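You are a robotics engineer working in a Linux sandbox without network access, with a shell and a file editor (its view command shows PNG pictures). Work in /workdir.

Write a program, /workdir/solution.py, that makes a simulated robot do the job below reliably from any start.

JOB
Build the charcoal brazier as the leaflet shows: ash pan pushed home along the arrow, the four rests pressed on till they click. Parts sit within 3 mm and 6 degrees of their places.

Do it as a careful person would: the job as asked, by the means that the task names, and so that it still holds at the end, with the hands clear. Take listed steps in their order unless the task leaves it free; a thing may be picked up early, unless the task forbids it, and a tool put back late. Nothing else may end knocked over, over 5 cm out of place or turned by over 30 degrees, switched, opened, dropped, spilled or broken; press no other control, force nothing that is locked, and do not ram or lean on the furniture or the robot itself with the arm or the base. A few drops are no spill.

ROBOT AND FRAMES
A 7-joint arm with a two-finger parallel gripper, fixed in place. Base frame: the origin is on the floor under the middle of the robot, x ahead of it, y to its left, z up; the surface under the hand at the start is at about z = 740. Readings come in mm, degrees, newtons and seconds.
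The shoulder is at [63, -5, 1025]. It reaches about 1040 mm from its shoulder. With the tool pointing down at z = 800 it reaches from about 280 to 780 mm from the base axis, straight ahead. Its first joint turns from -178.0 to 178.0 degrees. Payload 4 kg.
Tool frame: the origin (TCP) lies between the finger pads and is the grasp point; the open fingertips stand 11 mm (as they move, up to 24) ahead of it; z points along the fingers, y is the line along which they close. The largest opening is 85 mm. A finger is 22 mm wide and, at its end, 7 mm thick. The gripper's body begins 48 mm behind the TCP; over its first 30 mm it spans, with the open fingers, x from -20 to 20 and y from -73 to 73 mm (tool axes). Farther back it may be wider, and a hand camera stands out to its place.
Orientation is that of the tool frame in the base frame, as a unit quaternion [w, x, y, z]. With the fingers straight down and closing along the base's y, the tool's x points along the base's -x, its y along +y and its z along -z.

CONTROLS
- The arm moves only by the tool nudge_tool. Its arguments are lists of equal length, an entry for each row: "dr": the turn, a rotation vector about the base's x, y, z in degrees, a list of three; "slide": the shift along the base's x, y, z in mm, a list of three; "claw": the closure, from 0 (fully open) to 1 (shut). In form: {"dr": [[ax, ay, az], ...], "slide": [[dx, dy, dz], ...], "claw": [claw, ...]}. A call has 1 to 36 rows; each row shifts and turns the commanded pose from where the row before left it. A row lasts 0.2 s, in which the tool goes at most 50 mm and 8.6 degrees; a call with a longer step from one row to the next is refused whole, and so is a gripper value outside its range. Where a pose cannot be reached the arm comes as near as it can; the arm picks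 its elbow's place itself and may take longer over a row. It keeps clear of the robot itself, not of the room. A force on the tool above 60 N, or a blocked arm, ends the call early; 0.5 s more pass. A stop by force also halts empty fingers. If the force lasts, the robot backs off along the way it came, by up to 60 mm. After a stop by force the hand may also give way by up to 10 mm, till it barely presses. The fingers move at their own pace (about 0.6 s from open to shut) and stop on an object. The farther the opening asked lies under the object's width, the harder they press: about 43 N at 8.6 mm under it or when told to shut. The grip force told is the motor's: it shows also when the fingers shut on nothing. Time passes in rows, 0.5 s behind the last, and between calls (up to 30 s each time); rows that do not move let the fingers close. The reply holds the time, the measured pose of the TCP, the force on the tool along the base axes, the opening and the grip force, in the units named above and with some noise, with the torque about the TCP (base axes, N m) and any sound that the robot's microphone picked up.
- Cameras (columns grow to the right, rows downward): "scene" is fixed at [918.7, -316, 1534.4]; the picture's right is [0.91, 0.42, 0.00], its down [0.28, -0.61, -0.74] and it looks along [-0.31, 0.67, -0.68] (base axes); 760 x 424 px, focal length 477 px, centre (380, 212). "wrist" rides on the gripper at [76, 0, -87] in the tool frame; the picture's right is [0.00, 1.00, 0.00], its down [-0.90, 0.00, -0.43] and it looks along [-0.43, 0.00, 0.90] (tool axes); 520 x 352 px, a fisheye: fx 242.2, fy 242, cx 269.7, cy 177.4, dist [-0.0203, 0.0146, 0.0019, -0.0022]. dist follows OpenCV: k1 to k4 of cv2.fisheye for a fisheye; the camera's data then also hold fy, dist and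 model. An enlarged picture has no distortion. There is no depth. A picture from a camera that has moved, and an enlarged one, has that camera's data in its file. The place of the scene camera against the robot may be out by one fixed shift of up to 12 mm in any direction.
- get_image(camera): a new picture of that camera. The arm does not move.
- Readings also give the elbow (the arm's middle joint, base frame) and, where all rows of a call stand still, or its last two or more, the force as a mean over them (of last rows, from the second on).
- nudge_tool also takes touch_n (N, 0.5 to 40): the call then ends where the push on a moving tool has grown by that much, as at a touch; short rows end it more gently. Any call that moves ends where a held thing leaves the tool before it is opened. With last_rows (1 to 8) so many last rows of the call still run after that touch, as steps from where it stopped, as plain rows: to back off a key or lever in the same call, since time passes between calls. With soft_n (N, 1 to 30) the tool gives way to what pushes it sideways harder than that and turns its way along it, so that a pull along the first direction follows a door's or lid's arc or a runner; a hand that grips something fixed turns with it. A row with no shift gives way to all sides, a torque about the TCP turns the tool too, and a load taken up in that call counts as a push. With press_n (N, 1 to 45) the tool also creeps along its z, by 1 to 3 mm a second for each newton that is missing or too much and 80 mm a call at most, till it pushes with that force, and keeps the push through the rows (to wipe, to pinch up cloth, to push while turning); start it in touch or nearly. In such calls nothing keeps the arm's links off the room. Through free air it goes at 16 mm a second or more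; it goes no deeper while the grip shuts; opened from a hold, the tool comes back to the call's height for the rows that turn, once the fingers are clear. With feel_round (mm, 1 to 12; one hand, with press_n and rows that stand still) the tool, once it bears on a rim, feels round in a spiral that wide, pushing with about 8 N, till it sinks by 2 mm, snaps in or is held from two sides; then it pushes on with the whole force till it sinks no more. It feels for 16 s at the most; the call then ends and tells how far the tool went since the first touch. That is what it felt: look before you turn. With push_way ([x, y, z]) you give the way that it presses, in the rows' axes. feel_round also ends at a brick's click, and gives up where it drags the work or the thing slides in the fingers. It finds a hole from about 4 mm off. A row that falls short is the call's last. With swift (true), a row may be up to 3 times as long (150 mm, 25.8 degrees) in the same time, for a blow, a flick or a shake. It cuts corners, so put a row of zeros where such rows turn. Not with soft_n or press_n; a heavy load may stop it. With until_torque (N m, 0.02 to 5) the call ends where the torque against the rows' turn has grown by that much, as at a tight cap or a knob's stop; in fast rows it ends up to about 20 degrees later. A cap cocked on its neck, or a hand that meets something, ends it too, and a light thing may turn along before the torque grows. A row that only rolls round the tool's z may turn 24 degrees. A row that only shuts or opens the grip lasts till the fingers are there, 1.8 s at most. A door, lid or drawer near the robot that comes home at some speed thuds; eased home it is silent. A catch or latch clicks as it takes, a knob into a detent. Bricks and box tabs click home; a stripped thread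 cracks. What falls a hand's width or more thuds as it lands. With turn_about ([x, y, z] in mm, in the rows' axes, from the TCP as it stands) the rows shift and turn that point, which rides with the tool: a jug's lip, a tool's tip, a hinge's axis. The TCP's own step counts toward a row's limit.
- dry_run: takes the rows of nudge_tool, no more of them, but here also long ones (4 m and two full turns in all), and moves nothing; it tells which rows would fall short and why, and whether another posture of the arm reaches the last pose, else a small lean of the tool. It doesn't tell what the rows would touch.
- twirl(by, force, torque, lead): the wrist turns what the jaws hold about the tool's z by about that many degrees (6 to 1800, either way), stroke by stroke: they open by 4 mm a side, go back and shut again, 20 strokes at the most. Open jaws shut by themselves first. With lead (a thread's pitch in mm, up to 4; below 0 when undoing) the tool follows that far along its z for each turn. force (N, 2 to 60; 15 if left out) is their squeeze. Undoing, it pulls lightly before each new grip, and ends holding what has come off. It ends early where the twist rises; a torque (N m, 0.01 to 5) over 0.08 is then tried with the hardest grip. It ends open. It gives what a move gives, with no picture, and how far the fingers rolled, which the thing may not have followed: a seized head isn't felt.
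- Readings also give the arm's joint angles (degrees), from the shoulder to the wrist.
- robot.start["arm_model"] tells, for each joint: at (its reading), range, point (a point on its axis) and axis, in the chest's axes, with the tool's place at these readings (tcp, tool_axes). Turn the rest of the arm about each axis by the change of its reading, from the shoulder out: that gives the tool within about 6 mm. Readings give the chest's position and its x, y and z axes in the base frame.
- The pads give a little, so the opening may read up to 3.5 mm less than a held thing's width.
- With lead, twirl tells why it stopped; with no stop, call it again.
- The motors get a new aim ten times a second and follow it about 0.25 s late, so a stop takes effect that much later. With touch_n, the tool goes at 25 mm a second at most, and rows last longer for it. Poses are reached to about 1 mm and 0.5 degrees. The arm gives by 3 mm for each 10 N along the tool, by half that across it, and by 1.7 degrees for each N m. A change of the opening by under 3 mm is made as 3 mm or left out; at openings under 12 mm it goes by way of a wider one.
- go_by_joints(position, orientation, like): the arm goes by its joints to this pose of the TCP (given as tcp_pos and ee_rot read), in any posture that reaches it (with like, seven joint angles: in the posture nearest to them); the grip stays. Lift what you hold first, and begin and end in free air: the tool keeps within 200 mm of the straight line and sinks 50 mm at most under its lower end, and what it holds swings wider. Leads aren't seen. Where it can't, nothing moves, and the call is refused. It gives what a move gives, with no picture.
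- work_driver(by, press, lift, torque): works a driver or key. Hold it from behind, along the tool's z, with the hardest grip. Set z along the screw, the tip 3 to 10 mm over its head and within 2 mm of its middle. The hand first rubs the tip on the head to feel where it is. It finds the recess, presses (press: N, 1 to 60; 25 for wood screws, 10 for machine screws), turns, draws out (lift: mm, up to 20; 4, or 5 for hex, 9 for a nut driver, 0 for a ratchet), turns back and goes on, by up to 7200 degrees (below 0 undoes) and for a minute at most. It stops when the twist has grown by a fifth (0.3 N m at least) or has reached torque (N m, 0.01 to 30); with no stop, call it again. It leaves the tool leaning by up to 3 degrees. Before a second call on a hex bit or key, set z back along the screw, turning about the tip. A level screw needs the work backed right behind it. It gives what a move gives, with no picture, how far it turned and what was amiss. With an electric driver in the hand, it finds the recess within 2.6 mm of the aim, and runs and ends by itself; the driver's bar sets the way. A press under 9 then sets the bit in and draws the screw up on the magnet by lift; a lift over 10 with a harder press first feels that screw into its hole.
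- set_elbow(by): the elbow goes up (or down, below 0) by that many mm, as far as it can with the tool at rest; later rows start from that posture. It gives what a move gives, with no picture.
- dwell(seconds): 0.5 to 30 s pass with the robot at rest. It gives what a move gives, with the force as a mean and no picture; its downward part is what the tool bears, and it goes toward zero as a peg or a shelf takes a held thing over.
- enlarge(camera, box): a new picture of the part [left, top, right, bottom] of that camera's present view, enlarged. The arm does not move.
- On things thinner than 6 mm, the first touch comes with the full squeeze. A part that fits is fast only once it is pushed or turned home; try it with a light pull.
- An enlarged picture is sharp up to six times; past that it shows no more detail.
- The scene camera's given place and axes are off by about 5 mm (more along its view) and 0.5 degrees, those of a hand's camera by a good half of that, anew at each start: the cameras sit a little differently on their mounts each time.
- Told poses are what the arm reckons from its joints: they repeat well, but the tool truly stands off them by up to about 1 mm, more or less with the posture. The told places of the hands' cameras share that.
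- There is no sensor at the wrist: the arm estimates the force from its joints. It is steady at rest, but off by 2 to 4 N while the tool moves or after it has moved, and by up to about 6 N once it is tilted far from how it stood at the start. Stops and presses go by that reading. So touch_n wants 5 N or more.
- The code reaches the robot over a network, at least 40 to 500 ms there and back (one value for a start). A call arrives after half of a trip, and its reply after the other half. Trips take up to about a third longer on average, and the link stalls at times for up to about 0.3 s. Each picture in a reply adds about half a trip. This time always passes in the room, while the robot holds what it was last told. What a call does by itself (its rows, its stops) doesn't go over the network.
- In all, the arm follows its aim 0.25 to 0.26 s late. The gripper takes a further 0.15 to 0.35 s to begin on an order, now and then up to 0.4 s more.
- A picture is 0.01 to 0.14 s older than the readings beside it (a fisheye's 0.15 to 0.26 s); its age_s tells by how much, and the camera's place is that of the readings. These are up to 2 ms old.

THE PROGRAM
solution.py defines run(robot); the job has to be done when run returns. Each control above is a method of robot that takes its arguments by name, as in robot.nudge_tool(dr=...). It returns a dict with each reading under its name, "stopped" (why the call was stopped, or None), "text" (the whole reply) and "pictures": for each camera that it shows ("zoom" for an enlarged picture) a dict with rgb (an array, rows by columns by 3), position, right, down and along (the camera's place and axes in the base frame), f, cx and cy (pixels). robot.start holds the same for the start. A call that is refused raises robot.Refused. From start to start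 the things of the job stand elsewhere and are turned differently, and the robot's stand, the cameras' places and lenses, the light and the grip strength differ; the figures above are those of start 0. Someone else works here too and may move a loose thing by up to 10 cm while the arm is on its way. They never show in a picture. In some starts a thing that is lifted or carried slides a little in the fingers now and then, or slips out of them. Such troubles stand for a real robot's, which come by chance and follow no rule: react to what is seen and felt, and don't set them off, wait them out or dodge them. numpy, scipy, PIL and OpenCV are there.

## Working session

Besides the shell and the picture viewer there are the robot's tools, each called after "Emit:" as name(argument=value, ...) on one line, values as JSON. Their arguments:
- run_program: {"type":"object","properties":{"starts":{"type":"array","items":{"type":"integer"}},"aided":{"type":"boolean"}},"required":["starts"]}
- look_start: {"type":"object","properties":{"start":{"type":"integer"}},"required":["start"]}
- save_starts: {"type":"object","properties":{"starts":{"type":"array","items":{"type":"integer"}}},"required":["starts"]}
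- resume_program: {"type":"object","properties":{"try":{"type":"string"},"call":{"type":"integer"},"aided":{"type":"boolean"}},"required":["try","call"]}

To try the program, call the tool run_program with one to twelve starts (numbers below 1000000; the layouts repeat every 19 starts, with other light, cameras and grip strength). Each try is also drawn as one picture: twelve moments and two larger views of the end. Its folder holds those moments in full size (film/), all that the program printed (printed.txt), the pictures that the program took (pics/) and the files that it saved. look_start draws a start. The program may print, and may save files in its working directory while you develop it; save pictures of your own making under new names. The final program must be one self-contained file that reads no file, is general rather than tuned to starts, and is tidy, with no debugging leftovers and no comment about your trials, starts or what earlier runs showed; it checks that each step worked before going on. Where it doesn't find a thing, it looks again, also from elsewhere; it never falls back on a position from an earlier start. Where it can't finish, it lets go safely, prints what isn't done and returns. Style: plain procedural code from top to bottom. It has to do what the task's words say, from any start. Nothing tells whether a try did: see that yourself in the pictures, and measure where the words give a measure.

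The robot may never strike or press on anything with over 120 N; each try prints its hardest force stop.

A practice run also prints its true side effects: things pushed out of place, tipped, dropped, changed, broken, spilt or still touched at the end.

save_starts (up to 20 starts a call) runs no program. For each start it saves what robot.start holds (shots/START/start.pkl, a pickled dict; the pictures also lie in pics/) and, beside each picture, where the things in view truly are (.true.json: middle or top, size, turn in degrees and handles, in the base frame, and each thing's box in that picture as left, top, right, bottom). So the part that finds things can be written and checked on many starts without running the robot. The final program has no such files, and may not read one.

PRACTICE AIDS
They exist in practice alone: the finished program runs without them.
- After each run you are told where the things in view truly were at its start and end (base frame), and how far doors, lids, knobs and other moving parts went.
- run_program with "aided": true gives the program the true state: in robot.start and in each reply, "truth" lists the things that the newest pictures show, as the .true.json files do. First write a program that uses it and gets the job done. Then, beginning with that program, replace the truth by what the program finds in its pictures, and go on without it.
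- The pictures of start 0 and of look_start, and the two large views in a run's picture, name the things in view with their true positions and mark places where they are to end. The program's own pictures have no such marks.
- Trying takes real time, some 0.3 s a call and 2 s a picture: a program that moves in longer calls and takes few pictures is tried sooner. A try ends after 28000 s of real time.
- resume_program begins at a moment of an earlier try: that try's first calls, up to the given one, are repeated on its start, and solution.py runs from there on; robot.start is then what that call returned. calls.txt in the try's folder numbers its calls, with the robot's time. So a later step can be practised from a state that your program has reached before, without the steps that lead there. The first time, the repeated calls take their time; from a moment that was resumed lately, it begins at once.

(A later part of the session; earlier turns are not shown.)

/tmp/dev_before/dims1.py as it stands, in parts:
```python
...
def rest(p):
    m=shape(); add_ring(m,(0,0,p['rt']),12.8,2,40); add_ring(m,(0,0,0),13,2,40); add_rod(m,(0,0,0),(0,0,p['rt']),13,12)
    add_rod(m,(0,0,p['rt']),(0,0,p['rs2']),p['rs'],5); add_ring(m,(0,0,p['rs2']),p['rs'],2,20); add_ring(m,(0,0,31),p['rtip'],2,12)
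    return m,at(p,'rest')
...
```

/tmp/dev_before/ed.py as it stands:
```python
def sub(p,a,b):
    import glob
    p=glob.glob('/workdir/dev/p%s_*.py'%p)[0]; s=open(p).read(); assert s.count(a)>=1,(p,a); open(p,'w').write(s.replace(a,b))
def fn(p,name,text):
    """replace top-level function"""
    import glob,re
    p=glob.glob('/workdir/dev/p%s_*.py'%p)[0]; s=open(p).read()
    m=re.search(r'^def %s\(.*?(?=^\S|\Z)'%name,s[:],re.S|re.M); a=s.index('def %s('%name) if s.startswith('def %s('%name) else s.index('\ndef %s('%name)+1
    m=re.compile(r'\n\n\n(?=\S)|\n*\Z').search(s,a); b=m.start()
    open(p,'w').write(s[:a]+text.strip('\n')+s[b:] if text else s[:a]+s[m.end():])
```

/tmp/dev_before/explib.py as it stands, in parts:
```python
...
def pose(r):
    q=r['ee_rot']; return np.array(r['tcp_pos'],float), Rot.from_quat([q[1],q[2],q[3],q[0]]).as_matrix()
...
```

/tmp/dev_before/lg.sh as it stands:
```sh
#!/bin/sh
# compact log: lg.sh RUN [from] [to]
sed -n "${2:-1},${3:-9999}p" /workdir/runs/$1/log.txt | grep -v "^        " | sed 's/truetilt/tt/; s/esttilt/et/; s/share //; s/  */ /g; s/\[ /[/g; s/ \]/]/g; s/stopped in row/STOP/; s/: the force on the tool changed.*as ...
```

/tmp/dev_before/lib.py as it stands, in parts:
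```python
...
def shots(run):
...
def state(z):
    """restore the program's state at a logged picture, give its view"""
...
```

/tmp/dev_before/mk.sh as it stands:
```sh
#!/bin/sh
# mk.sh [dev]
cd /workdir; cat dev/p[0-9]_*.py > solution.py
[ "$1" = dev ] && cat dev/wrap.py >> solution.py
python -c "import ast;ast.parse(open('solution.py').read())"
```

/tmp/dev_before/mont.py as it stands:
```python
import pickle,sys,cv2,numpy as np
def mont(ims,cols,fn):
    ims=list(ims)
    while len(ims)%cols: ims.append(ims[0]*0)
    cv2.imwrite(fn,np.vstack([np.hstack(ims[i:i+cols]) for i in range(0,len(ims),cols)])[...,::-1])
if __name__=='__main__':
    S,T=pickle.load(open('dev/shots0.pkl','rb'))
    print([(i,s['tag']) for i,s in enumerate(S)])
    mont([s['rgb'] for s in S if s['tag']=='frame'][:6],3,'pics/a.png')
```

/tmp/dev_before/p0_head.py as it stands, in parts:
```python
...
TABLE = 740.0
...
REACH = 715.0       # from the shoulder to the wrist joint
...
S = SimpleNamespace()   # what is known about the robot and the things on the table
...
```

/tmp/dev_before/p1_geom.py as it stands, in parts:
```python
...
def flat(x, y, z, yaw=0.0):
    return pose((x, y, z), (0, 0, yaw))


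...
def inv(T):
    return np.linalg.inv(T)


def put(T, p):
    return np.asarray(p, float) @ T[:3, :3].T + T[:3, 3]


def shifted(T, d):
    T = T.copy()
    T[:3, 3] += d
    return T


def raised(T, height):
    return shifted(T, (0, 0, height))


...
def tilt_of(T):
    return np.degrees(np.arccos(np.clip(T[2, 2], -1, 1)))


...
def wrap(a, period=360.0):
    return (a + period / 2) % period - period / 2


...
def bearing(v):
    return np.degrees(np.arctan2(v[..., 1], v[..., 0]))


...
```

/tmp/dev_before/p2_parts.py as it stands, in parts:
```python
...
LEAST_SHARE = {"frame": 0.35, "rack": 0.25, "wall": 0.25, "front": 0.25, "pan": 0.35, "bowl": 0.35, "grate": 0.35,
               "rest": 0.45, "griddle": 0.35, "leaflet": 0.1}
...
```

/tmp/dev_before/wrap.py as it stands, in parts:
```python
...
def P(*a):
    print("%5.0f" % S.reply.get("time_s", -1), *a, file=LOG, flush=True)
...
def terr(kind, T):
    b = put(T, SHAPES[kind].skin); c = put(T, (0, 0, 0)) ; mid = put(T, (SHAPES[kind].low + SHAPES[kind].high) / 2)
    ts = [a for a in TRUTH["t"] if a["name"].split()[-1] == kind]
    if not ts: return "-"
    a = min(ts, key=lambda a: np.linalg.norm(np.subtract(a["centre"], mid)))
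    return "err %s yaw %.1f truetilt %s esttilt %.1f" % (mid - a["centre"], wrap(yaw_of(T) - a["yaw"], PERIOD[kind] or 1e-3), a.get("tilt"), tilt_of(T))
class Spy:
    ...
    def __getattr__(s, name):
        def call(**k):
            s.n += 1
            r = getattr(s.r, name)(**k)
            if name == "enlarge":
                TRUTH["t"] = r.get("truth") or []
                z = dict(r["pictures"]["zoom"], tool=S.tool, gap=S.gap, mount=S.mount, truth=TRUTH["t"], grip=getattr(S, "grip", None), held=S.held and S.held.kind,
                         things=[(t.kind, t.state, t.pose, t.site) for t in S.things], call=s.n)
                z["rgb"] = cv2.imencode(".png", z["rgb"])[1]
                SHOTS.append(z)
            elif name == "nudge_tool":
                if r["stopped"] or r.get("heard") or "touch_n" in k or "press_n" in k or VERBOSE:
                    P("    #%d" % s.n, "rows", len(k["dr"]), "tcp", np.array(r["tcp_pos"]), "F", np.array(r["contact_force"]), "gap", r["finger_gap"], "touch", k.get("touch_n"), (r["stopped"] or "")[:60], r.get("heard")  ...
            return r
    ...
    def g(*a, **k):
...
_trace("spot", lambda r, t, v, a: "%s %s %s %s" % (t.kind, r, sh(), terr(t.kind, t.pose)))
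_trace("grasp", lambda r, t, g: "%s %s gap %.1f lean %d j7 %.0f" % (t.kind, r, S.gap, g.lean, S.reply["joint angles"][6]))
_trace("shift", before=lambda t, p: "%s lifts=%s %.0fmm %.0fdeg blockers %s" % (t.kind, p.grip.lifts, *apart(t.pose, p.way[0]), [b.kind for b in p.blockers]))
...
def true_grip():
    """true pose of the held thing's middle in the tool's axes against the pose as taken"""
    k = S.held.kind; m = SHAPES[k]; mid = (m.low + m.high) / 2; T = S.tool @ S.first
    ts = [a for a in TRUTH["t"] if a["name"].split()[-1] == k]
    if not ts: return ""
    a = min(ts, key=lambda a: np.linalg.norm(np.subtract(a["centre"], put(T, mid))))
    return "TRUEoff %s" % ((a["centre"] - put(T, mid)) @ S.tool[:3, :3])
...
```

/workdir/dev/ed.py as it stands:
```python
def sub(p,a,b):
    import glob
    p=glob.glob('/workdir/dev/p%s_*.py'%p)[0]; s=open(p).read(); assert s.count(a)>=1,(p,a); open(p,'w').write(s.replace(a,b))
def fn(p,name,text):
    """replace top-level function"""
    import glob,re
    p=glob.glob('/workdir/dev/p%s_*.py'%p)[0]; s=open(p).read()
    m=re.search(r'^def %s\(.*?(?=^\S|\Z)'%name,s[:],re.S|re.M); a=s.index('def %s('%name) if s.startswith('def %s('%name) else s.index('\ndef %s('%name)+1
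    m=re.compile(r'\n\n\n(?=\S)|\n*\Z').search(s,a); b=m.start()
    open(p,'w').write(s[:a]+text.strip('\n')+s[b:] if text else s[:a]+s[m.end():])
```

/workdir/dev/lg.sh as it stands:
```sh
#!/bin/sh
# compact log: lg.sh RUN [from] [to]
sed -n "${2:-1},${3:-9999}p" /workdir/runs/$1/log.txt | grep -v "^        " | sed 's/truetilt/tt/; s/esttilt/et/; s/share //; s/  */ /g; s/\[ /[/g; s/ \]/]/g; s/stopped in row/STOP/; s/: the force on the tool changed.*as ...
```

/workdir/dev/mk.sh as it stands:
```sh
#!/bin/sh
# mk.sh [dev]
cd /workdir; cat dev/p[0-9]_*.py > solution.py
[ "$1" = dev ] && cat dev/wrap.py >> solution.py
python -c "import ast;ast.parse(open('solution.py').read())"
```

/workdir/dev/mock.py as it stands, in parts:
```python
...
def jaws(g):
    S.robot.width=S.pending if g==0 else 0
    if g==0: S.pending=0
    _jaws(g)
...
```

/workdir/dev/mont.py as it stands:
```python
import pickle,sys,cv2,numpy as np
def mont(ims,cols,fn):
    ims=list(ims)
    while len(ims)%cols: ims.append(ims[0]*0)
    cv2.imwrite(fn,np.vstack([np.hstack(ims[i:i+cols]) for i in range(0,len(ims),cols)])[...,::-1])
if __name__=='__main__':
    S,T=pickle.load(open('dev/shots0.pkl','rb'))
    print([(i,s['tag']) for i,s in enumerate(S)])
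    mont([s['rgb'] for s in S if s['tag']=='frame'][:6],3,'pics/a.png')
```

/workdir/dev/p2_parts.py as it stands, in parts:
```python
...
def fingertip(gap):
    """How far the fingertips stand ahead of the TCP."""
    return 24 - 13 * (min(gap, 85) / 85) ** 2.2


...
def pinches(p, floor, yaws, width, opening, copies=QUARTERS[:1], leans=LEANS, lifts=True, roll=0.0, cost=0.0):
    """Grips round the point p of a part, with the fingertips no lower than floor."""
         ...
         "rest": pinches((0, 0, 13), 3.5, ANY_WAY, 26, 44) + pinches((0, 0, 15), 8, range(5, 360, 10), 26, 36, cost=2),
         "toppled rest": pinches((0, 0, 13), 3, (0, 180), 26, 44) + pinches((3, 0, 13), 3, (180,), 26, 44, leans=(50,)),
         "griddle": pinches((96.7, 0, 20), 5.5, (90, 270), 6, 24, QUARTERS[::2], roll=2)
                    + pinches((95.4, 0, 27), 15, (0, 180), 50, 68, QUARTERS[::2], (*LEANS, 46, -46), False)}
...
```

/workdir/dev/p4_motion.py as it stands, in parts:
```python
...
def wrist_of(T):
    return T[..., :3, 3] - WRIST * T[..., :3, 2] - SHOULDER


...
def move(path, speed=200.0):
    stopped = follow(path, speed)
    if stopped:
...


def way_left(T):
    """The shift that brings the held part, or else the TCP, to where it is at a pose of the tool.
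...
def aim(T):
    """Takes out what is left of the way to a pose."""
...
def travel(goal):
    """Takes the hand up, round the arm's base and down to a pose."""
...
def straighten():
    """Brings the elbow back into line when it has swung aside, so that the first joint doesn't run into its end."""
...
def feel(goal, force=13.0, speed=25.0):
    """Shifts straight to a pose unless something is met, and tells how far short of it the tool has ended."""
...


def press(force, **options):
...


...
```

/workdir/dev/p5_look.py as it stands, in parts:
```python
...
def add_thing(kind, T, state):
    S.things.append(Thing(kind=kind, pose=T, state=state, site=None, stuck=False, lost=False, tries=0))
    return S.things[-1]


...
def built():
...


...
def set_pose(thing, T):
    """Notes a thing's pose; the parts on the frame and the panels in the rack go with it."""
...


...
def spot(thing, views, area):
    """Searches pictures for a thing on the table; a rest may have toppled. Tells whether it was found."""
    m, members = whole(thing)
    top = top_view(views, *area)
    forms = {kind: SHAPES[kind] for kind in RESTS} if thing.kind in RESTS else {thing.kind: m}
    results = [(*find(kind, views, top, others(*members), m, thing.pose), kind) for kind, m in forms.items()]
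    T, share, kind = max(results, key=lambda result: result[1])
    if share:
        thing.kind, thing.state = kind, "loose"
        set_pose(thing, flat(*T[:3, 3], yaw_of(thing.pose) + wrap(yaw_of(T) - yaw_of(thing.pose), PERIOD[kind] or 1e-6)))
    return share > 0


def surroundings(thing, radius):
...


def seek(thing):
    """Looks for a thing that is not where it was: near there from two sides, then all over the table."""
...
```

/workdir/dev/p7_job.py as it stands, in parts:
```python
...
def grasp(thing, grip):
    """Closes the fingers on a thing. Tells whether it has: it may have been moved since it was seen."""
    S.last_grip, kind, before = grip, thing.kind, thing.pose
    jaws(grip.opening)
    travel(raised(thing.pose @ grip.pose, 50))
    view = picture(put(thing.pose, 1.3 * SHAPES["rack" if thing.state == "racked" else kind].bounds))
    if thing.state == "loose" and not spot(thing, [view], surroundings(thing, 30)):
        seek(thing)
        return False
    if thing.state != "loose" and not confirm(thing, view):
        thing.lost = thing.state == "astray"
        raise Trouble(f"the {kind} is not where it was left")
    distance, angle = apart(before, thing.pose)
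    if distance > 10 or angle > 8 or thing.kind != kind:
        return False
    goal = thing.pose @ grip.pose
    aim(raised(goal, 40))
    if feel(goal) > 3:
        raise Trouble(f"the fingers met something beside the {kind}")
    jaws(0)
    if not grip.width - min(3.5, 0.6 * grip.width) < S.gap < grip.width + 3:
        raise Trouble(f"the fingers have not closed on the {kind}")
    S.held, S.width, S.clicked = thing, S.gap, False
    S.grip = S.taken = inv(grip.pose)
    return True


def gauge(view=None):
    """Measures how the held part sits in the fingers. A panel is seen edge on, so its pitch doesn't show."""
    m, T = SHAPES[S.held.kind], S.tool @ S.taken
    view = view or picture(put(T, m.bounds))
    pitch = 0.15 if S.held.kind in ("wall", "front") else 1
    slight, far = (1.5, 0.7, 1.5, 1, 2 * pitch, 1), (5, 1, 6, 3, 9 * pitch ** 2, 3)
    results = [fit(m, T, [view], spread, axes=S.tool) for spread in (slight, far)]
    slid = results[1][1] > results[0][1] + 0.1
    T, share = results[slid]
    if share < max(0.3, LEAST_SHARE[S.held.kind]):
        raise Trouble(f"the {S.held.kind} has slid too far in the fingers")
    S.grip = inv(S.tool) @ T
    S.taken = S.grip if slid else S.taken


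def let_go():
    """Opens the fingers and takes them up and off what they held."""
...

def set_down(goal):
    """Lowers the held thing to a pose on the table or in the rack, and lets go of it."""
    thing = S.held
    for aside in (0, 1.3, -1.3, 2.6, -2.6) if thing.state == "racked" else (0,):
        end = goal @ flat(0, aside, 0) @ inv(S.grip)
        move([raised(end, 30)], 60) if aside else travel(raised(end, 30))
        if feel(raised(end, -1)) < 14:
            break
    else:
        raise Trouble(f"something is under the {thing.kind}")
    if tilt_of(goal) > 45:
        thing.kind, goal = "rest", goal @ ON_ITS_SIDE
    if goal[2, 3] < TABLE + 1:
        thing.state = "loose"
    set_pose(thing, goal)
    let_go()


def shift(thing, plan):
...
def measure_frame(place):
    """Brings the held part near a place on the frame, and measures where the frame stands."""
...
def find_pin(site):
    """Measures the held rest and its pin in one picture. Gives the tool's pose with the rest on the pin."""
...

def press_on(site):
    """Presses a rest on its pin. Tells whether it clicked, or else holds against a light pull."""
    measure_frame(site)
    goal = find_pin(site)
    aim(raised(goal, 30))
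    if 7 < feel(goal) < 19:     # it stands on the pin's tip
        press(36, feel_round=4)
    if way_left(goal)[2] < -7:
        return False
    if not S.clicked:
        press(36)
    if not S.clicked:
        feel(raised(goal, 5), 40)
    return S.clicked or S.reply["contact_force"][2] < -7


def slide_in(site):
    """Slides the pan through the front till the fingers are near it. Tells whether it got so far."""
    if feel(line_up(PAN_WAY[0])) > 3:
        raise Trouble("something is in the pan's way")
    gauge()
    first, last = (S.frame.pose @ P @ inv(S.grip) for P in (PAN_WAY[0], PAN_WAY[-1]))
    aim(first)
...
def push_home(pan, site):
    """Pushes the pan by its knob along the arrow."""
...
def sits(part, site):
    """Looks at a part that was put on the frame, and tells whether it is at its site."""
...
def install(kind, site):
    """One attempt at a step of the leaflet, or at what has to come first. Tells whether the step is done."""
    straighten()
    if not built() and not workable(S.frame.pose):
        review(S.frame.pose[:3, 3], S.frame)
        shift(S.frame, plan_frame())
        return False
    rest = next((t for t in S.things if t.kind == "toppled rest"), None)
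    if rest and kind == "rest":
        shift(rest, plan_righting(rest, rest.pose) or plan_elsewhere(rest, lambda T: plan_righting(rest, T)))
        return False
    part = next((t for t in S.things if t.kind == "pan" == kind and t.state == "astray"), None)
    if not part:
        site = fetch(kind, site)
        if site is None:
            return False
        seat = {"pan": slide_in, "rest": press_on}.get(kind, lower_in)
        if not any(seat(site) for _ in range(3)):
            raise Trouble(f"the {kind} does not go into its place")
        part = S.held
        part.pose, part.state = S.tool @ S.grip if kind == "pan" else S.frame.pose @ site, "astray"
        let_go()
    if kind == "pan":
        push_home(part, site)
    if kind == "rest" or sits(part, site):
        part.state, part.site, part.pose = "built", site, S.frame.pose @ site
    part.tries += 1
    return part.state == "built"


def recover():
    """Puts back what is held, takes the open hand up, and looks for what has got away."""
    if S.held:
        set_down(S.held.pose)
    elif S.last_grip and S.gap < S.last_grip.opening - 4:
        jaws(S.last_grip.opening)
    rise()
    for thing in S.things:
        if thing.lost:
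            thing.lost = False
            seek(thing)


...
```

```bash
cd /workdir; python - <<'E'
s=open('dev/wrap.py').read()
s=s.replace('''"%s %s gap %.1f lean %d j7 %.0f" % (t.kind, r, S.gap, g.lean, S.reply["joint angles"][6])''','''"%s %s gap %.1f lean %d j1-az %.0f j2 %.0f j7 %.0f F %.0f" % (t.kind, r, S.gap, g.lean, S.reply["joint angles"][0] - bearing(wrist_of(S.tool)), S.reply["joint angles"][1], S.reply["joint angles"][6], S.reply["gripper_force"])''')
s=s.replace('''a["name"].split()[-1] == kind]''','''a["name"].split()[-1] == kind.split()[-1]]''').replace('''a["name"].split()[-1] == k]''','''a["name"].split()[-1] == k.split()[-1]]''')
s=s.replace('''            elif name == "nudge_tool":
''','''            elif name == "go_by_joints":
                P("    #%d" % s.n, "go_by_joints", S.reply["joint angles"], "->", r["joint angles"], r["stopped"])
            elif name == "nudge_tool":
                if "out of reach" in r["text"]: P("    #%d" % s.n, "REACH", r["joint angles"], r["text"].split("out of reach")[1][:130].replace("\\n", " "))
''')
open('dev/wrap.py','w').write(s)
E
dev/mk.sh dev; cat > dev/sum.sh <<'E'
#!/bin/sh
# sum.sh PREFIX : the unusual lines of each log
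for d in /workdir/runs/$1*; do echo "== $(basename $d) $(tail -1 $d/log.txt) $(grep -c 'grasp .* True' $d/log.txt) grasps, $(grep -o ' F [0-9]*$' $d/log.txt | head -1) $(tail -1 $d/printed.txt | cut -c1-150)"
/workdir/dev/lg.sh $(basename $d) | grep "!!\|REACH\|go_by\|sits False\|spot .* False\|confirm .* False\|toppled\|Error\|shift\|thud\|STOP.*force on\|seek" | cut -c1-${2:-130} | head -${3:-14}; done
E
chmod +x dev/sum.sh
```

```text
(no output)
```

Emit:
run_program(starts=[38,42,45,46,47,48,49,50], aided=true)

```text
start 38: the program ran to its end; ended at 614 s after 368 calls; force stops 0; side effects: none; picture: runs/022_start38/film.png
truly, at the start (base frame, mm): brazier frame middle [604.0, 405.0, 803.0], turned -129.0 degrees; brazier front middle [235.0, 419.0, 793.0], turned -45.0 degrees; brazier wall middle [264.0, 448.0, 793.0], turned -45.0 degrees; brazier wall middle [295.0, 479.0, 793.0], turned -45.0 degrees; brazier wall middle [323.0, 507.0, 793.0], turned -45.0 degrees; ash pan middle [436.0, 265.0, 757.0], turned -163.0 degrees; fire bowl middle [486.0, 707.0, 775.0], turned 108.0 degrees; fire grate middle [675.0, 39.0, 756.0], turned 53.0 degrees; round griddle middle [760.0, 220.0, 760.0], turned -64.0 degrees; griddle rest middle [278.0, 682.0, 755.0], turned 168.0 degrees; griddle rest middle [228.0, 644.0, 755.0], turned -14.0 degrees; griddle rest middle [434.0, 497.0, 755.0], turned -117.0 degrees; griddle rest middle [558.0, 94.0, 755.0], turned 9.0 degrees
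truly, at the end (base frame, mm): brazier frame middle [604.0, 356.0, 803.0], turned -99.0 degrees; brazier front middle [530.0, 368.0, 803.0], turned -100.0 degrees; brazier wall middle [678.0, 343.0, 803.0], turned -100.0 degrees; brazier wall middle [616.0, 430.0, 803.0], turned 171.0 degrees; brazier wall middle [592.0, 282.0, 803.0], turned 170.0 degrees; ash pan middle [578.0, 361.0, 775.0], turned -99.0 degrees; fire bowl middle [603.0, 355.0, 836.0], turned 80.0 degrees; fire grate middle [603.0, 355.0, 820.0], turned 81.0 degrees; round griddle middle [836.0, 220.0, 760.0], turned -64.0 degrees; griddle rest middle [278.0, 682.0, 755.0], turned 168.0 degrees; griddle rest middle [542.0, 442.0, 868.0], turned -23.0 degrees; griddle rest middle [690.0, 418.0, 868.0], turned -126.0 degrees; griddle rest middle [665.0, 270.0, 868.0], turned 1.0 degrees
Trying again: there is no better place for the pan
Trying again: there is no better place for the toppled rest
Trying again: there is no better place for the toppled rest
Trying again: there is no better place for the toppled rest
Trying again: there is no better place for the toppled rest
Trying again: there is no better place for the toppled rest
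Trying again: there is no better place for the toppled rest
Trying again: there is no better place for the toppled rest
Trying again: there is no better place for the toppled rest
Trying again: there is no better place for the toppled rest
Trying again: there is no better place for the toppled rest
Stopped: there is no better place for the toppled rest. Not done: rest, griddle

start 42: the program ran to its end; ended at 621 s after 390 calls; force stops 0; side effects: none; picture: runs/022_start42/film.png
truly, at the start (base frame, mm): brazier frame middle [540.0, 381.0, 803.0], turned 49.0 degrees; brazier front middle [200.0, 384.0, 793.0], turned -45.0 degrees; brazier wall middle [228.0, 412.0, 793.0], turned -45.0 degrees; brazier wall middle [259.0, 443.0, 793.0], turned -45.0 degrees; brazier wall middle [287.0, 472.0, 793.0], turned -45.0 degrees; ash pan middle [427.0, 224.0, 757.0], turned 137.0 degrees; fire bowl middle [469.0, 655.0, 775.0], turned -115.0 degrees; fire grate middle [547.0, 86.0, 756.0], turned -1.0 degrees; round griddle middle [776.0, 133.0, 760.0], turned -137.0 degrees; griddle rest middle [362.0, 302.0, 755.0], turned -127.0 degrees; griddle rest middle [131.0, 476.0, 755.0], turned -144.0 degrees; griddle rest middle [71.0, 662.0, 755.0], turned 82.0 degrees; griddle rest middle [716.0, -37.0, 755.0], turned 88.0 degrees
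truly, at the end (base frame, mm): brazier frame middle [541.0, 437.0, 803.0], turned 8.0 degrees; brazier front middle [551.0, 363.0, 803.0], turned -172.0 degrees; brazier wall middle [467.0, 426.0, 803.0], turned -82.0 degrees; ash pan middle [545.0, 411.0, 775.0], turned 8.0 degrees; fire bowl middle [540.0, 436.0, 836.0], turned -172.0 degrees; round griddle middle [540.0, 436.0, 894.0], turned -172.0 degrees; griddle rest middle [605.0, 522.0, 868.0], turned -120.0 degrees; griddle rest middle [626.0, 373.0, 868.0], turned 172.0 degrees; griddle rest middle [456.0, 501.0, 868.0], turned 87.0 degrees; griddle rest middle [477.0, 353.0, 868.0], turned 83.0 degrees; charcoal brazier leaflet middle [965.0, 395.0, 873.0], turned -45.0 degrees
The brazier is built.

start 45: the program ran to its end; ended at 347 s after 209 calls; force stops 0; side effects: none; picture: runs/022_start45/film.png
truly, at the start (base frame, mm): brazier frame middle [507.0, 187.0, 803.0], turned 131.0 degrees; brazier front middle [271.0, 243.0, 793.0], turned -45.0 degrees; brazier wall middle [299.0, 271.0, 793.0], turned -45.0 degrees; brazier wall middle [330.0, 302.0, 793.0], turned -45.0 degrees; brazier wall middle [358.0, 330.0, 793.0], turned -45.0 degrees; ash pan middle [660.0, 42.0, 757.0], turned -46.0 degrees; fire bowl middle [547.0, 457.0, 775.0], turned -44.0 degrees; fire grate middle [773.0, -245.0, 756.0], turned 50.0 degrees; round griddle middle [869.0, -96.0, 760.0], turned -52.0 degrees; griddle rest middle [395.0, 479.0, 755.0], turned -150.0 degrees; griddle rest middle [361.0, 398.0, 755.0], turned 54.0 degrees; griddle rest middle [306.0, 472.0, 755.0], turned -26.0 degrees; griddle rest middle [689.0, -62.0, 755.0], turned 59.0 degrees
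truly, at the end (base frame, mm): brazier frame middle [476.0, 152.0, 803.0], turned 132.0 degrees; brazier front middle [271.0, 243.0, 793.0], turned -45.0 degrees; brazier wall middle [421.0, 101.0, 803.0], turned 132.0 degrees; brazier wall middle [526.0, 96.0, 803.0], turned -138.0 degrees; brazier wall middle [532.0, 187.0, 805.0], turned 136.0 degrees; ash pan middle [660.0, 42.0, 757.0], turned -46.0 degrees; fire bowl middle [547.0, 457.0, 775.0], turned -44.0 degrees; fire grate middle [773.0, -245.0, 756.0], turned 50.0 degrees; round griddle middle [869.0, -96.0, 760.0], turned -52.0 degrees; griddle rest middle [395.0, 479.0, 755.0], turned -150.0 degrees; griddle rest middle [361.0, 398.0, 755.0], turned 54.0 degrees; griddle rest middle [306.0, 472.0, 755.0], turned -26.0 degrees; griddle rest middle [689.0, -62.0, 755.0], turned 59.0 degrees
Trying again: the wall has left the fingers
Trying again: the fingers have not closed on the wall
Trying again: the fingers have not closed on the wall
Trying again: the fingers have not closed on the wall
Trying again: the fingers have not closed on the wall
Trying again: the fingers have not closed on the wall
Trying again: the fingers have not closed on the wall
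Trying again: the fingers have not closed on the wall
Trying again: the fingers have not closed on the wall
Trying again: the fingers have not closed on the wall
Trying again: the fingers have not closed on the wall
Stopped: the fingers have not closed on the wall. Not done: wall, front, pan, bowl, grate, rest, rest, rest, rest, griddle

start 46: the program ran to its end; ended at 316 s after 179 calls; force stops 0; side effects: none; picture: runs/022_start46/film.png
truly, at the start (base frame, mm): brazier frame middle [514.0, 303.0, 803.0], turned -40.0 degrees; brazier front middle [200.0, 313.0, 793.0], turned -45.0 degrees; brazier wall middle [228.0, 342.0, 793.0], turned -45.0 degrees; brazier wall middle [259.0, 373.0, 793.0], turned -45.0 degrees; brazier wall middle [287.0, 401.0, 793.0], turned -45.0 degrees; ash pan middle [545.0, 66.0, 757.0], turned -42.0 degrees; fire bowl middle [378.0, 576.0, 775.0], turned 38.0 degrees; fire grate middle [606.0, -47.0, 756.0], turned -61.0 degrees; round griddle middle [801.0, 14.0, 760.0], turned 145.0 degrees; griddle rest middle [450.0, 463.0, 755.0], turned -36.0 degrees; griddle rest middle [418.0, 176.0, 755.0], turned -67.0 degrees; griddle rest middle [113.0, 537.0, 755.0], turned 126.0 degrees; griddle rest middle [647.0, -150.0, 755.0], turned 141.0 degrees
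truly, at the end (base frame, mm): brazier frame middle [514.0, 303.0, 803.0], turned -40.0 degrees; brazier front middle [200.0, 313.0, 793.0], turned -45.0 degrees; brazier wall middle [562.0, 361.0, 803.0], turned -40.0 degrees; brazier wall middle [457.0, 352.0, 803.0], turned -131.0 degrees; brazier wall middle [252.0, 367.0, 769.0], turned -46.0 degrees; ash pan middle [545.0, 66.0, 757.0], turned -42.0 degrees; fire bowl middle [378.0, 576.0, 775.0], turned 38.0 degrees; fire grate middle [606.0, -47.0, 756.0], turned -61.0 degrees; round griddle middle [801.0, 14.0, 760.0], turned 145.0 degrees; griddle rest middle [450.0, 463.0, 755.0], turned -36.0 degrees; griddle rest middle [418.0, 176.0, 755.0], turned -67.0 degrees; griddle rest middle [113.0, 537.0, 755.0], turned 126.0 degrees; griddle rest middle [647.0, -150.0, 755.0], turned 141.0 degrees
Trying again: the wall has left the fingers
Trying again: the fingers have not closed on the wall
Trying again: the fingers have not closed on the wall
Trying again: the fingers have not closed on the wall
Trying again: the fingers have not closed on the wall
Trying again: the fingers have not closed on the wall
Trying again: the fingers have not closed on the wall
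Trying again: the fingers have not closed on the wall
Trying again: the fingers have not closed on the wall
Trying again: the fingers have not closed on the wall
Stopped: the fingers have not closed on the wall. Not done: wall, front, pan, bowl, grate, rest, rest, rest, rest, griddle

start 47: the program ran to its end; ended at 680 s after 394 calls; force stops 0; side effects: none; picture: runs/022_start47/film.png
truly, at the start (base frame, mm): brazier frame middle [610.0, -64.0, 803.0], turned -79.0 degrees; brazier front middle [363.0, 180.0, 793.0], turned -90.0 degrees; brazier wall middle [403.0, 180.0, 793.0], turned -90.0 degrees; brazier wall middle [447.0, 180.0, 793.0], turned -90.0 degrees; brazier wall middle [487.0, 180.0, 793.0], turned -90.0 degrees; ash pan middle [408.0, -121.0, 757.0], turned 92.0 degrees; fire bowl middle [716.0, 150.0, 775.0], turned 3.0 degrees; fire grate middle [472.0, -247.0, 756.0], turned -89.0 degrees; round griddle middle [579.0, -414.0, 760.0], turned 173.0 degrees; griddle rest middle [604.0, 335.0, 755.0], turned -41.0 degrees; griddle rest middle [570.0, 143.0, 755.0], turned 32.0 degrees; griddle rest middle [504.0, 349.0, 755.0], turned -125.0 degrees; griddle rest middle [412.0, -514.0, 755.0], turned 155.0 degrees
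truly, at the end (base frame, mm): brazier frame middle [610.0, -64.0, 803.0], turned -79.0 degrees; brazier front middle [536.0, -79.0, 803.0], turned 101.0 degrees; brazier wall middle [625.0, -137.0, 803.0], turned -169.0 degrees; ash pan middle [584.0, -70.0, 775.0], turned -79.0 degrees; fire bowl middle [609.0, -64.0, 836.0], turned -78.0 degrees; round griddle middle [610.0, -65.0, 894.0], turned -78.0 degrees; griddle rest middle [521.0, -5.0, 868.0], turned -29.0 degrees; griddle rest middle [698.0, -122.0, 868.0], turned 42.0 degrees; griddle rest middle [551.0, -152.0, 868.0], turned -112.0 degrees; griddle rest middle [668.0, 25.0, 868.0], turned 167.0 degrees; charcoal brazier leaflet middle [869.0, -291.0, 873.0], turned -89.0 degrees
The brazier is built.

start 48: the program ran to its end; ended at 677 s after 416 calls; force stops 0; side effects: none; picture: runs/022_start48/film.png
truly, at the start (base frame, mm): brazier frame middle [404.0, 259.0, 803.0], turned -144.0 degrees; brazier front middle [200.0, 384.0, 793.0], turned -45.0 degrees; brazier wall middle [228.0, 412.0, 793.0], turned -45.0 degrees; brazier wall middle [259.0, 443.0, 793.0], turned -45.0 degrees; brazier wall middle [287.0, 472.0, 793.0], turned -45.0 degrees; ash pan middle [631.0, 339.0, 757.0], turned -97.0 degrees; fire bowl middle [477.0, 549.0, 775.0], turned -156.0 degrees; fire grate middle [553.0, 42.0, 756.0], turned -43.0 degrees; round griddle middle [788.0, 105.0, 760.0], turned 4.0 degrees; griddle rest middle [192.0, 575.0, 755.0], turned 50.0 degrees; griddle rest middle [322.0, 704.0, 755.0], turned -150.0 degrees; griddle rest middle [87.0, 497.0, 755.0], turned -174.0 degrees; griddle rest middle [601.0, 166.0, 755.0], turned -167.0 degrees
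truly, at the end (base frame, mm): brazier frame middle [490.0, 215.0, 803.0], turned -146.0 degrees; brazier wall middle [532.0, 152.0, 803.0], turned -146.0 degrees; brazier wall middle [428.0, 173.0, 803.0], turned -57.0 degrees; ash pan middle [474.0, 237.0, 775.0], turned -145.0 degrees; fire bowl middle [491.0, 214.0, 836.0], turned -146.0 degrees; round griddle middle [491.0, 213.0, 894.0], turned 34.0 degrees; griddle rest middle [469.0, 111.0, 868.0], turned 53.0 degrees; griddle rest middle [386.0, 236.0, 868.0], turned -145.0 degrees; griddle rest middle [595.0, 193.0, 867.0], turned -173.0 degrees; griddle rest middle [511.0, 319.0, 868.0], turned -164.0 degrees
The brazier is built.

start 49: the program ran to its end; ended at 947 s after 625 calls; force stops 0; side effects: none; picture: runs/022_start49/film.png
truly, at the start (base frame, mm): brazier frame middle [600.0, 202.0, 803.0], turned 133.0 degrees; brazier front middle [342.0, 243.0, 793.0], turned -45.0 degrees; brazier wall middle [370.0, 271.0, 793.0], turned -45.0 degrees; brazier wall middle [401.0, 302.0, 793.0], turned -45.0 degrees; brazier wall middle [429.0, 330.0, 793.0], turned -45.0 degrees; ash pan middle [655.0, -10.0, 757.0], turned -41.0 degrees; fire bowl middle [555.0, 480.0, 775.0], turned -139.0 degrees; fire grate middle [815.0, 155.0, 756.0], turned -54.0 degrees; round griddle middle [939.0, -65.0, 760.0], turned 92.0 degrees; griddle rest middle [299.0, 380.0, 755.0], turned 149.0 degrees; griddle rest middle [234.0, 326.0, 755.0], turned 144.0 degrees; griddle rest middle [445.0, 168.0, 755.0], turned 73.0 degrees; griddle rest middle [758.0, -187.0, 755.0], turned 39.0 degrees
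truly, at the end (base frame, mm): brazier frame middle [587.0, 117.0, 803.0], turned 162.0 degrees; brazier wall middle [564.0, 46.0, 803.0], turned -18.0 degrees; brazier wall middle [659.0, 94.0, 803.0], turned -108.0 degrees; fire bowl middle [588.0, 117.0, 836.0], turned 162.0 degrees; round griddle middle [589.0, 118.0, 894.0], turned 162.0 degrees; griddle rest middle [493.0, 68.0, 868.0], turned 148.0 degrees; griddle rest middle [636.0, 23.0, 868.0], turned 155.0 degrees; griddle rest middle [538.0, 211.0, 868.0], turned 12.0 degrees; griddle rest middle [681.0, 166.0, 868.0], turned 47.0 degrees
Trying again: the rest does not go into its place
Trying again: the rest does not go into its place
Trying again: the rest does not go into its place
The brazier is built.

start 50: the program ran to its end; ended at 782 s after 494 calls; force stops 0; side effects: brazier griddle is still touched; picture: runs/022_start50/film.png
truly, at the start (base frame, mm): brazier frame middle [431.0, 574.0, 803.0], turned 108.0 degrees; brazier front middle [94.0, 490.0, 793.0], turned -45.0 degrees; brazier wall middle [122.0, 518.0, 793.0], turned -45.0 degrees; brazier wall middle [153.0, 549.0, 793.0], turned -45.0 degrees; brazier wall middle [181.0, 578.0, 793.0], turned -45.0 degrees; ash pan middle [354.0, 271.0, 757.0], turned 138.0 degrees; fire bowl middle [359.0, 862.0, 775.0], turned 52.0 degrees; fire grate middle [538.0, 373.0, 756.0], turned -163.0 degrees; round griddle middle [737.0, 169.0, 760.0], turned -54.0 degrees; griddle rest middle [155.0, 675.0, 755.0], turned -79.0 degrees; griddle rest middle [246.0, 386.0, 755.0], turned -151.0 degrees; griddle rest middle [66.0, 702.0, 755.0], turned 31.0 degrees; griddle rest middle [546.0, 235.0, 755.0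], turned -51.0 degrees
truly, at the end (base frame, mm): brazier frame middle [370.0, 478.0, 803.0], turned 45.0 degrees; brazier front middle [422.0, 424.0, 803.0], turned -135.0 degrees; brazier wall middle [316.0, 425.0, 803.0], turned -45.0 degrees; ash pan middle [390.0, 459.0, 775.0], turned 45.0 degrees; fire bowl middle [370.0, 479.0, 836.0], turned 45.0 degrees; fire grate middle [369.0, 479.0, 820.0], turned -136.0 degrees; round griddle middle [740.0, 170.0, 760.0], turned -53.0 degrees; griddle rest middle [370.0, 372.0, 868.0], turned -97.0 degrees; griddle rest middle [476.0, 477.0, 868.0], turned 87.0 degrees; griddle rest middle [264.0, 478.0, 868.0], turned 11.0 degrees; griddle rest middle [371.0, 584.0, 868.0], turned -66.0 degrees; charcoal brazier leaflet middle [848.0, 449.0, 873.0], turned -36.0 degrees
Trying again: the griddle has slid too far in the fingers
Trying again: something is under the griddle
Trying again: something is under the griddle
Trying again: something is under the griddle
Trying again: something is under the griddle
Trying again: something is under the griddle
Trying again: something is under the griddle
Trying again: something is under the griddle
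Trying again: something is under the griddle
Trying again: something is under the griddle
Stopped: something is under the griddle. Not done: griddle
The hand could not be taken clear: something is under the griddle
```

```bash
cd /workdir; for r in 45 46; do echo == $r; dev/lg.sh 022_start$r | grep -B9 -A1 -m1 "left the fingers" | cut -c1-175; done; echo == 38; dev/lg.sh 022_start38 | grep -B3 -A3 -m1 "toppled"|cut -c1-150; echo == 50; dev/lg.sh 022_start50 | grep -B12 -A6 -m1 "slid too far"|cut -c1-170
```

```text
== 45
 88 spot frame True pic10 [0.91, 0.91] err [-0.3 0.1 -2.] yaw 0.4 tt 0 et 0.0
 88 install ======== wall #44
 95 confirm wall True pic11 [0.94] err [-1.3 -1.4 0.] yaw -0.1 tt 2 et 0.0
 96 #51 rows 8 tcp [356.9 328.4 832.1] F [-1.9 -0.6 1.4] gap 22.0 touch 13.0 
 99 feel short -0.3
 100 grasp wall True gap 1.9 lean 0 j1-az -1 j2 33 j7 -93 F 34
 103 gauge pic12 [0.84, 0.86] moved [-0.1 0.1 0.6 0.1 0.2 0.1] err [-0.2 -0.6 -0.] yaw 0.0 tt 0 et 0.4 TRUEoff [-0.3 -0.5 0.6]
 103 line_up #55
 105 #57 rows 8 tcp [416.8 163.2 970.6] F [-2.1 0. 0.2] gap 0.0 touch None STOP 6: the held thing left the tool; the commande thud
 107 !! move #57 the wall has left the fingers
 107 recover #57
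== 46
 143 sits True pic17 [1.0] off [0.2 -0.1 0.8 -0. 0.1 -0.3] | err [-0.2 -0.3 0.8] yaw 0.6 tt 0 et 0.1
 143 install ======== wall #76
 150 confirm wall True pic18 [0.95] err [-1.2 -1.7 0.] yaw 0.2 tt 2 et 0.0
 152 #83 rows 9 tcp [285.9 398.9 832.] F [-0.8 0.1 -1.2] gap 22.1 touch 13.0 
 154 feel short 0.5
 156 grasp wall True gap 2.0 lean 0 j1-az 0 j2 35 j7 75 F 25
 158 gauge pic19 [0.98, 0.97] moved [0. 0.1 0.3 0.1 0.4 -0.1] err [-0.9 -0.5 -0.2] yaw 0.4 tt 0 et 0.0 TRUEoff [-0. 1. 0.1]
 158 line_up #87
 158 #88 rows 6 tcp [285.9 398.7 970.] F [-1.3 -0.5 0.1] gap 0.0 touch None STOP 6: the held thing left the tool; the commande thud
 161 !! move #88 the wall has left the fingers
 161 recover #88
== 38
 601 #362 rows 10 tcp [540.6 440.2 877.] F [-8.9 -9.3 35.7] gap 24.7 touch None snap
 608 install ======== rest #364
 613 confirm rest False pic73 [0.55] err [-2.6 0.4 -1.3] yaw 0.0 tt 0 et 0.0
 613 spot toppled rest True pic73 0.4 err [-1.2 3.9 -2.] yaw -1.8 tt 0 et 0.0
 613 install ======== rest #368
 613 !! plan_elsewhere #368 there is no better place for the toppled rest
 613 recover #368
== 50
 678 gauge pic82 [0.77, 0.79] moved [0.5 0.3 0.5 -0.9 0.2 -0.4] err [0.9 -0.1 -1.4] yaw 0.2 tt 1 et 1.2 TRUEoff [0.5 -0.1 -2.3]
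 678 line_up #432
 685 confirm frame True pic83 [0.67] err [-0.9 -0.2 -2.] yaw 0.7 tt 0 et 0.0
 689 gauge pic84 [0.37, 0.41] moved [-1.6 -0.4 -0.5 1.2 -0. 0.4] err [-2.7 1.8 9.2] yaw -0.1 tt 15 et 2.5 TRUEoff [-5.5 -0.3 10.6]
 691 #442 rows 6 tcp [308.5 390.9 917.4] F [-0.9 -1. -0.7] gap 5.4 touch 13.0 STOP 5 touch much a 
 692 feel short 16.9
 692 line_up #442
 697 confirm frame False pic85 [0.21] err [2.1 -15.2 -2.] yaw 3.7 tt 0 et 0.0
 697 seek #446
 700 spot frame True pic86 [0.4] err [-1. -0.2 -2.] yaw -180.0 tt 0 et 0.0
 708 confirm frame True pic87 [0.61] err [-1. 1.1 -2.] yaw 179.5 tt 0 et 0.0
 712 gauge pic88 [0.34, 0.37] moved [-1.6 -0.4 -0.5 1.2 -0. 0.4] err [-8.4 9.5 7.2] yaw -2.4 tt 28 et 1.1 TRUEoff [10.3 -0.1 8.8]
 712 !! line_up #455 the griddle has slid too far in the fingers
 712 recover #455
 712 set_down #455
 718 #458 rows 7 tcp [681.9 249.4 783.6] F [0.1 0.1 -1.1] gap 5.4 touch 13.0 STOP 7 touch much a 
 720 feel short 15.4
 720 !! set_down #458 something is under the griddle
 720 recover #458
```

```bash
cd /workdir; dev/lg.sh 022_start49 | grep -B22 -m1 "does not go"|cut -c1-150; grep -h "go_by\|REACH" runs/022*/log.txt | cut -c1-200 | head -20; grep -h "grasp .* True" runs/022*/log.txt | awk '{print $10}' | sort -n | awk 'NR==1{print} {a=$1} END{print a}'; for d in runs/022*; do grep -h -o " F [0-9]*$" $d/log.txt | head -1; done | tr '\n' ' '
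```

```text
 612 find_pin pic79 0.81 off [-0.6 0.2]
 614 #401 rows 7 tcp [680.6 164.5 880.3] F [1.9 0.3 2.2] gap 25.9 touch 13.0 
 616 feel short 1.7
 616 #402 rows 10 tcp [681. 165.1 875.4] F [-9.2 -3. 35.] gap 25.9 touch None 
 618 #403 rows 2 tcp [681. 165.1 875.5] F [-3.8 -2.2 26.3] gap 25.9 touch 40 
 619 feel short 8.0
 622 confirm frame True pic80 [0.71] err [-0.1 -0.2 -2.] yaw 0.0 tt 0 et 0.0
 626 gauge pic81 [0.42, 0.78] moved [0.4 -0.5 -5. -0.4 -0.7 0.6] err [-1.2 -0.6 -1.3] yaw -0.0 tt 0 et 0.6 TRUEoff [1.2 0.6 -6.3]
 626 find_pin pic81 0.8 off [-0.8 0.3]
 629 #413 rows 7 tcp [680.7 164.9 875.7] F [2.1 0.7 2.4] gap 25.9 touch 13.0 
 631 feel short 2.5
 631 #414 rows 10 tcp [680.8 165. 875.4] F [-8.2 -2.7 35.6] gap 25.9 touch None 
 634 #415 rows 1 tcp [680.8 165. 875.5] F [-9.5 -3.8 29.9] gap 25.9 touch 40 
 635 feel short 2.9
 638 confirm frame True pic82 [0.7] err [-0.1 -0.2 -2.] yaw 0.1 tt 0 et 0.0
 640 gauge pic83 [0.79, 0.78] moved [0.4 -0.4 -5. -0.3 -0.7 0.5] err [0. -0.2 -0.6] yaw -0.0 tt 0 et 0.1 TRUEoff [0.5 -0.5 -5.6]
 640 find_pin pic83 0.73 off [-0.2 1.]
 642 #424 rows 7 tcp [681.2 164.9 875.8] F [-2.4 -1.1 1.7] gap 25.9 touch 13.0 
 644 feel short 2.7
 644 #425 rows 10 tcp [681.3 164.9 875.5] F [-13.3 -4.7 35.2] gap 25.9 touch None 
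 647 #426 rows 1 tcp [681.3 165. 875.5] F [-10.1 -5. 31.7] gap 25.9 touch 40 
 648 feel short 3.1
 648 !! install #426 the rest does not go into its place
    2     #2 go_by_joints [-144.7, -40.1, -92.1, 79.5, -40.2, 96.8, -100.6] -> [-5.0, 18.1, 2.8, 81.2, -0.8, 81.0, -139.1] None
-27
26
 F 37  F 35  F 40  F 25  F 31  F 34  F 24  F 34 
```

```bash
cd /workdir
cat > /tmp/e.py <<'E'
import sys; sys.path.insert(0,'/workdir/dev')
from ed import *
sub(2,'''"toppled rest": pinches((0, 0, 13), 3, (0, 180), 26, 44) + pinches((3, 0, 13), 3, (180,), 26, 44, leans=(50,)),''',
'''"toppled rest": pinches((0, 0, 13), 3, (0, 180), 26, 44) + pinches((3, 0, 13), 3, (180,), 26, 44, leans=(50,))
                         + pinches((0, 0, 0), -4, (0, 180), 26, 38, [pose((0, 0, 13), (a, 0, 0)) for a in (-12, 12)], cost=2),''')
sub(5,'lost=False, tries=0)','lost=False, upset=False, tries=0)')
sub(5,'if thing.kind in RESTS else {thing.kind: m}','if thing.kind in RESTS and thing.upset else {thing.kind: m}')
sub(5,'''a rest may have toppled.''','''a rest that was upset may have toppled.''')
sub(7,'''    if thing.state == "loose" and not spot(thing, [view], surroundings(thing, 30)):
        seek(thing)''','''    if thing.state == "loose" and not spot(thing, [view], surroundings(thing, 30)):
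        thing.upset = True
        seek(thing)''')
sub(7,'''            thing.lost = False
            seek''','''            thing.lost, thing.upset = False, True
            seek''')
sub(7,'''    if share < max(0.3, LEAST_SHARE[S.held.kind]):''','''    if share < (0.35 if pitch < 1 else 0.5):''')
fn(7,'set_down','''
def set_down(goal):
    """Lowers the held thing to a pose on the table or in the rack, and lets go of it where it comes to stand."""
    thing = S.held
    for aside in (0, 1.3, -1.3, 2.6, -2.6) if thing.state == "racked" else (0,):
        end = goal @ flat(0, aside, 0) @ inv(S.grip)
        move([raised(end, 45)], 60) if aside else travel(raised(end, 45))
        short = feel(raised(end, -1))
        if short < 14:
            break
    if tilt_of(goal) > 45:
        thing.kind, goal = "rest", goal @ ON_ITS_SIDE
    if goal[2, 3] < TABLE + 1:
        thing.state = "loose"
    set_pose(thing, goal)
    thing.lost = short > 14
    let_go()
''')
fn(7,'press_on','''
def press_on(site):
    """Sets a rest on its pin and presses it. Tells whether it is on the pin."""
    measure_frame(site)
    goal = find_pin(site)
    aim(raised(goal, 30))
    if 7 < feel(goal) < 19:     # it stands on the pin's tip
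        press(30, feel_round=4)
    if way_left(goal)[2] > -7 and not S.clicked:
        press(34)
    return way_left(goal)[2] > -7


def push_down(rest):
    """Presses on the top of a rest that has slid in the fingers instead of clicking."""
    jaws(0)
    on_top = shifted(S.tool, put(rest.pose, (0, 0, 31)) - put(S.tool, (0, 0, fingertip(0))))
    aim(raised(on_top, 14))
    if feel(raised(on_top, -1)) < 9:
        press(45)
    move([raised(S.tool, 30)], 80)
''')
sub(7,'''        push_home(part, site)
    if kind == "rest" or sits(part, site):''','''        push_home(part, site)
    if kind == "rest" and not S.clicked:
        push_down(part)
    if (kind == "rest" and S.clicked) or sits(part, site):''')
E
python /tmp/e.py; export OMP_NUM_THREADS=1; cat > /tmp/a.py <<'E'
exec(open('/workdir/dev/lib.py').read())
ims=[]
for run,ii in (('022_start45',(13,-1)),('022_start46',(20,))):
    Z=shots(run)
    for i in ii:
        v=state(Z[i]); ims.append(v.rgb); print(run,i,[a for a in v.truth if 'wall' in a['name']])
cv2.imwrite('/tmp/a.png',np.hstack([cv2.resize(i,(520,520)) for i in ims])[...,::-1])
E
python /tmp/a.py | cut -c1-700; ls runs/022_start45/film
```

```text
022_start45 13 [{'name': 'brazier wall', 'centre': [299.0, 271.0, 793.0], 'size': [136.0, 2.0, 90.0], 'yaw': -45.0, 'tilt': 2, 'foot_top_z': [748.0, 838.0]}, {'name': 'brazier wall', 'centre': [330.0, 302.0, 793.0], 'size': [136.0, 2.0, 90.0], 'yaw': -45.0, 'tilt': 2, 'foot_top_z': [748.0, 838.0]}, {'name': 'brazier wall', 'centre': [532.0, 186.0, 805.0], 'size': [136.0, 2.0, 90.0], 'yaw': 136.0, 'tilt': 90, 'foot_top_z': [758.0, 853.0]}]
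022_start45 -1 [{'name': 'brazier wall', 'centre': [421.0, 101.0, 803.0], 'size': [136.0, 2.0, 90.0], 'yaw': 132.0, 'tilt': 0, 'foot_top_z': [758.0, 848.0]}, {'name': 'brazier wall', 'centre': [526.0, 96.0, 803.0], 'size': [136.0, 2.0, 90.0], 'yaw': -138.0, 'tilt': 0, 'foot_top_z': [758.0, 848.0]}, {'name': 'brazier wall', 'centre': [532.0, 187.0, 805.0], 'size': [136.0, 2.0, 90.0], 'yaw': 136.0, 'tilt': 90, 'foot_top_z': [758.0, 852.0]}]
022_start46 20 [{'name': 'brazier wall', 'centre': [562.0, 361.0, 803.0], 'size': [136.0, 2.0, 90.0], 'yaw': -40.0, 'tilt': 0, 'foot_top_z': [758.0, 848.0]}, {'name': 'brazier wall', 'centre': [457.0, 352.0, 803.0], 'size': [136.0, 2.0, 90.0], 'yaw': -131.0, 'tilt': 0, 'foot_top_z': [758.0, 848.0]}, {'name': 'brazier wall', 'centre': [252.0, 367.0, 769.0], 'size': [136.0, 2.0, 90.0], 'yaw': -46.0, 'tilt': 90, 'foot_top_z': [768.0, 770.0]}]
00_0s.png
01_21s.png
02_43s.png
03_77s.png
04_94s.png
05_115s.png
06_143s.png
07_173s.png
08_203s.png
09_254s.png
10_304s.png
11_347s.png
```

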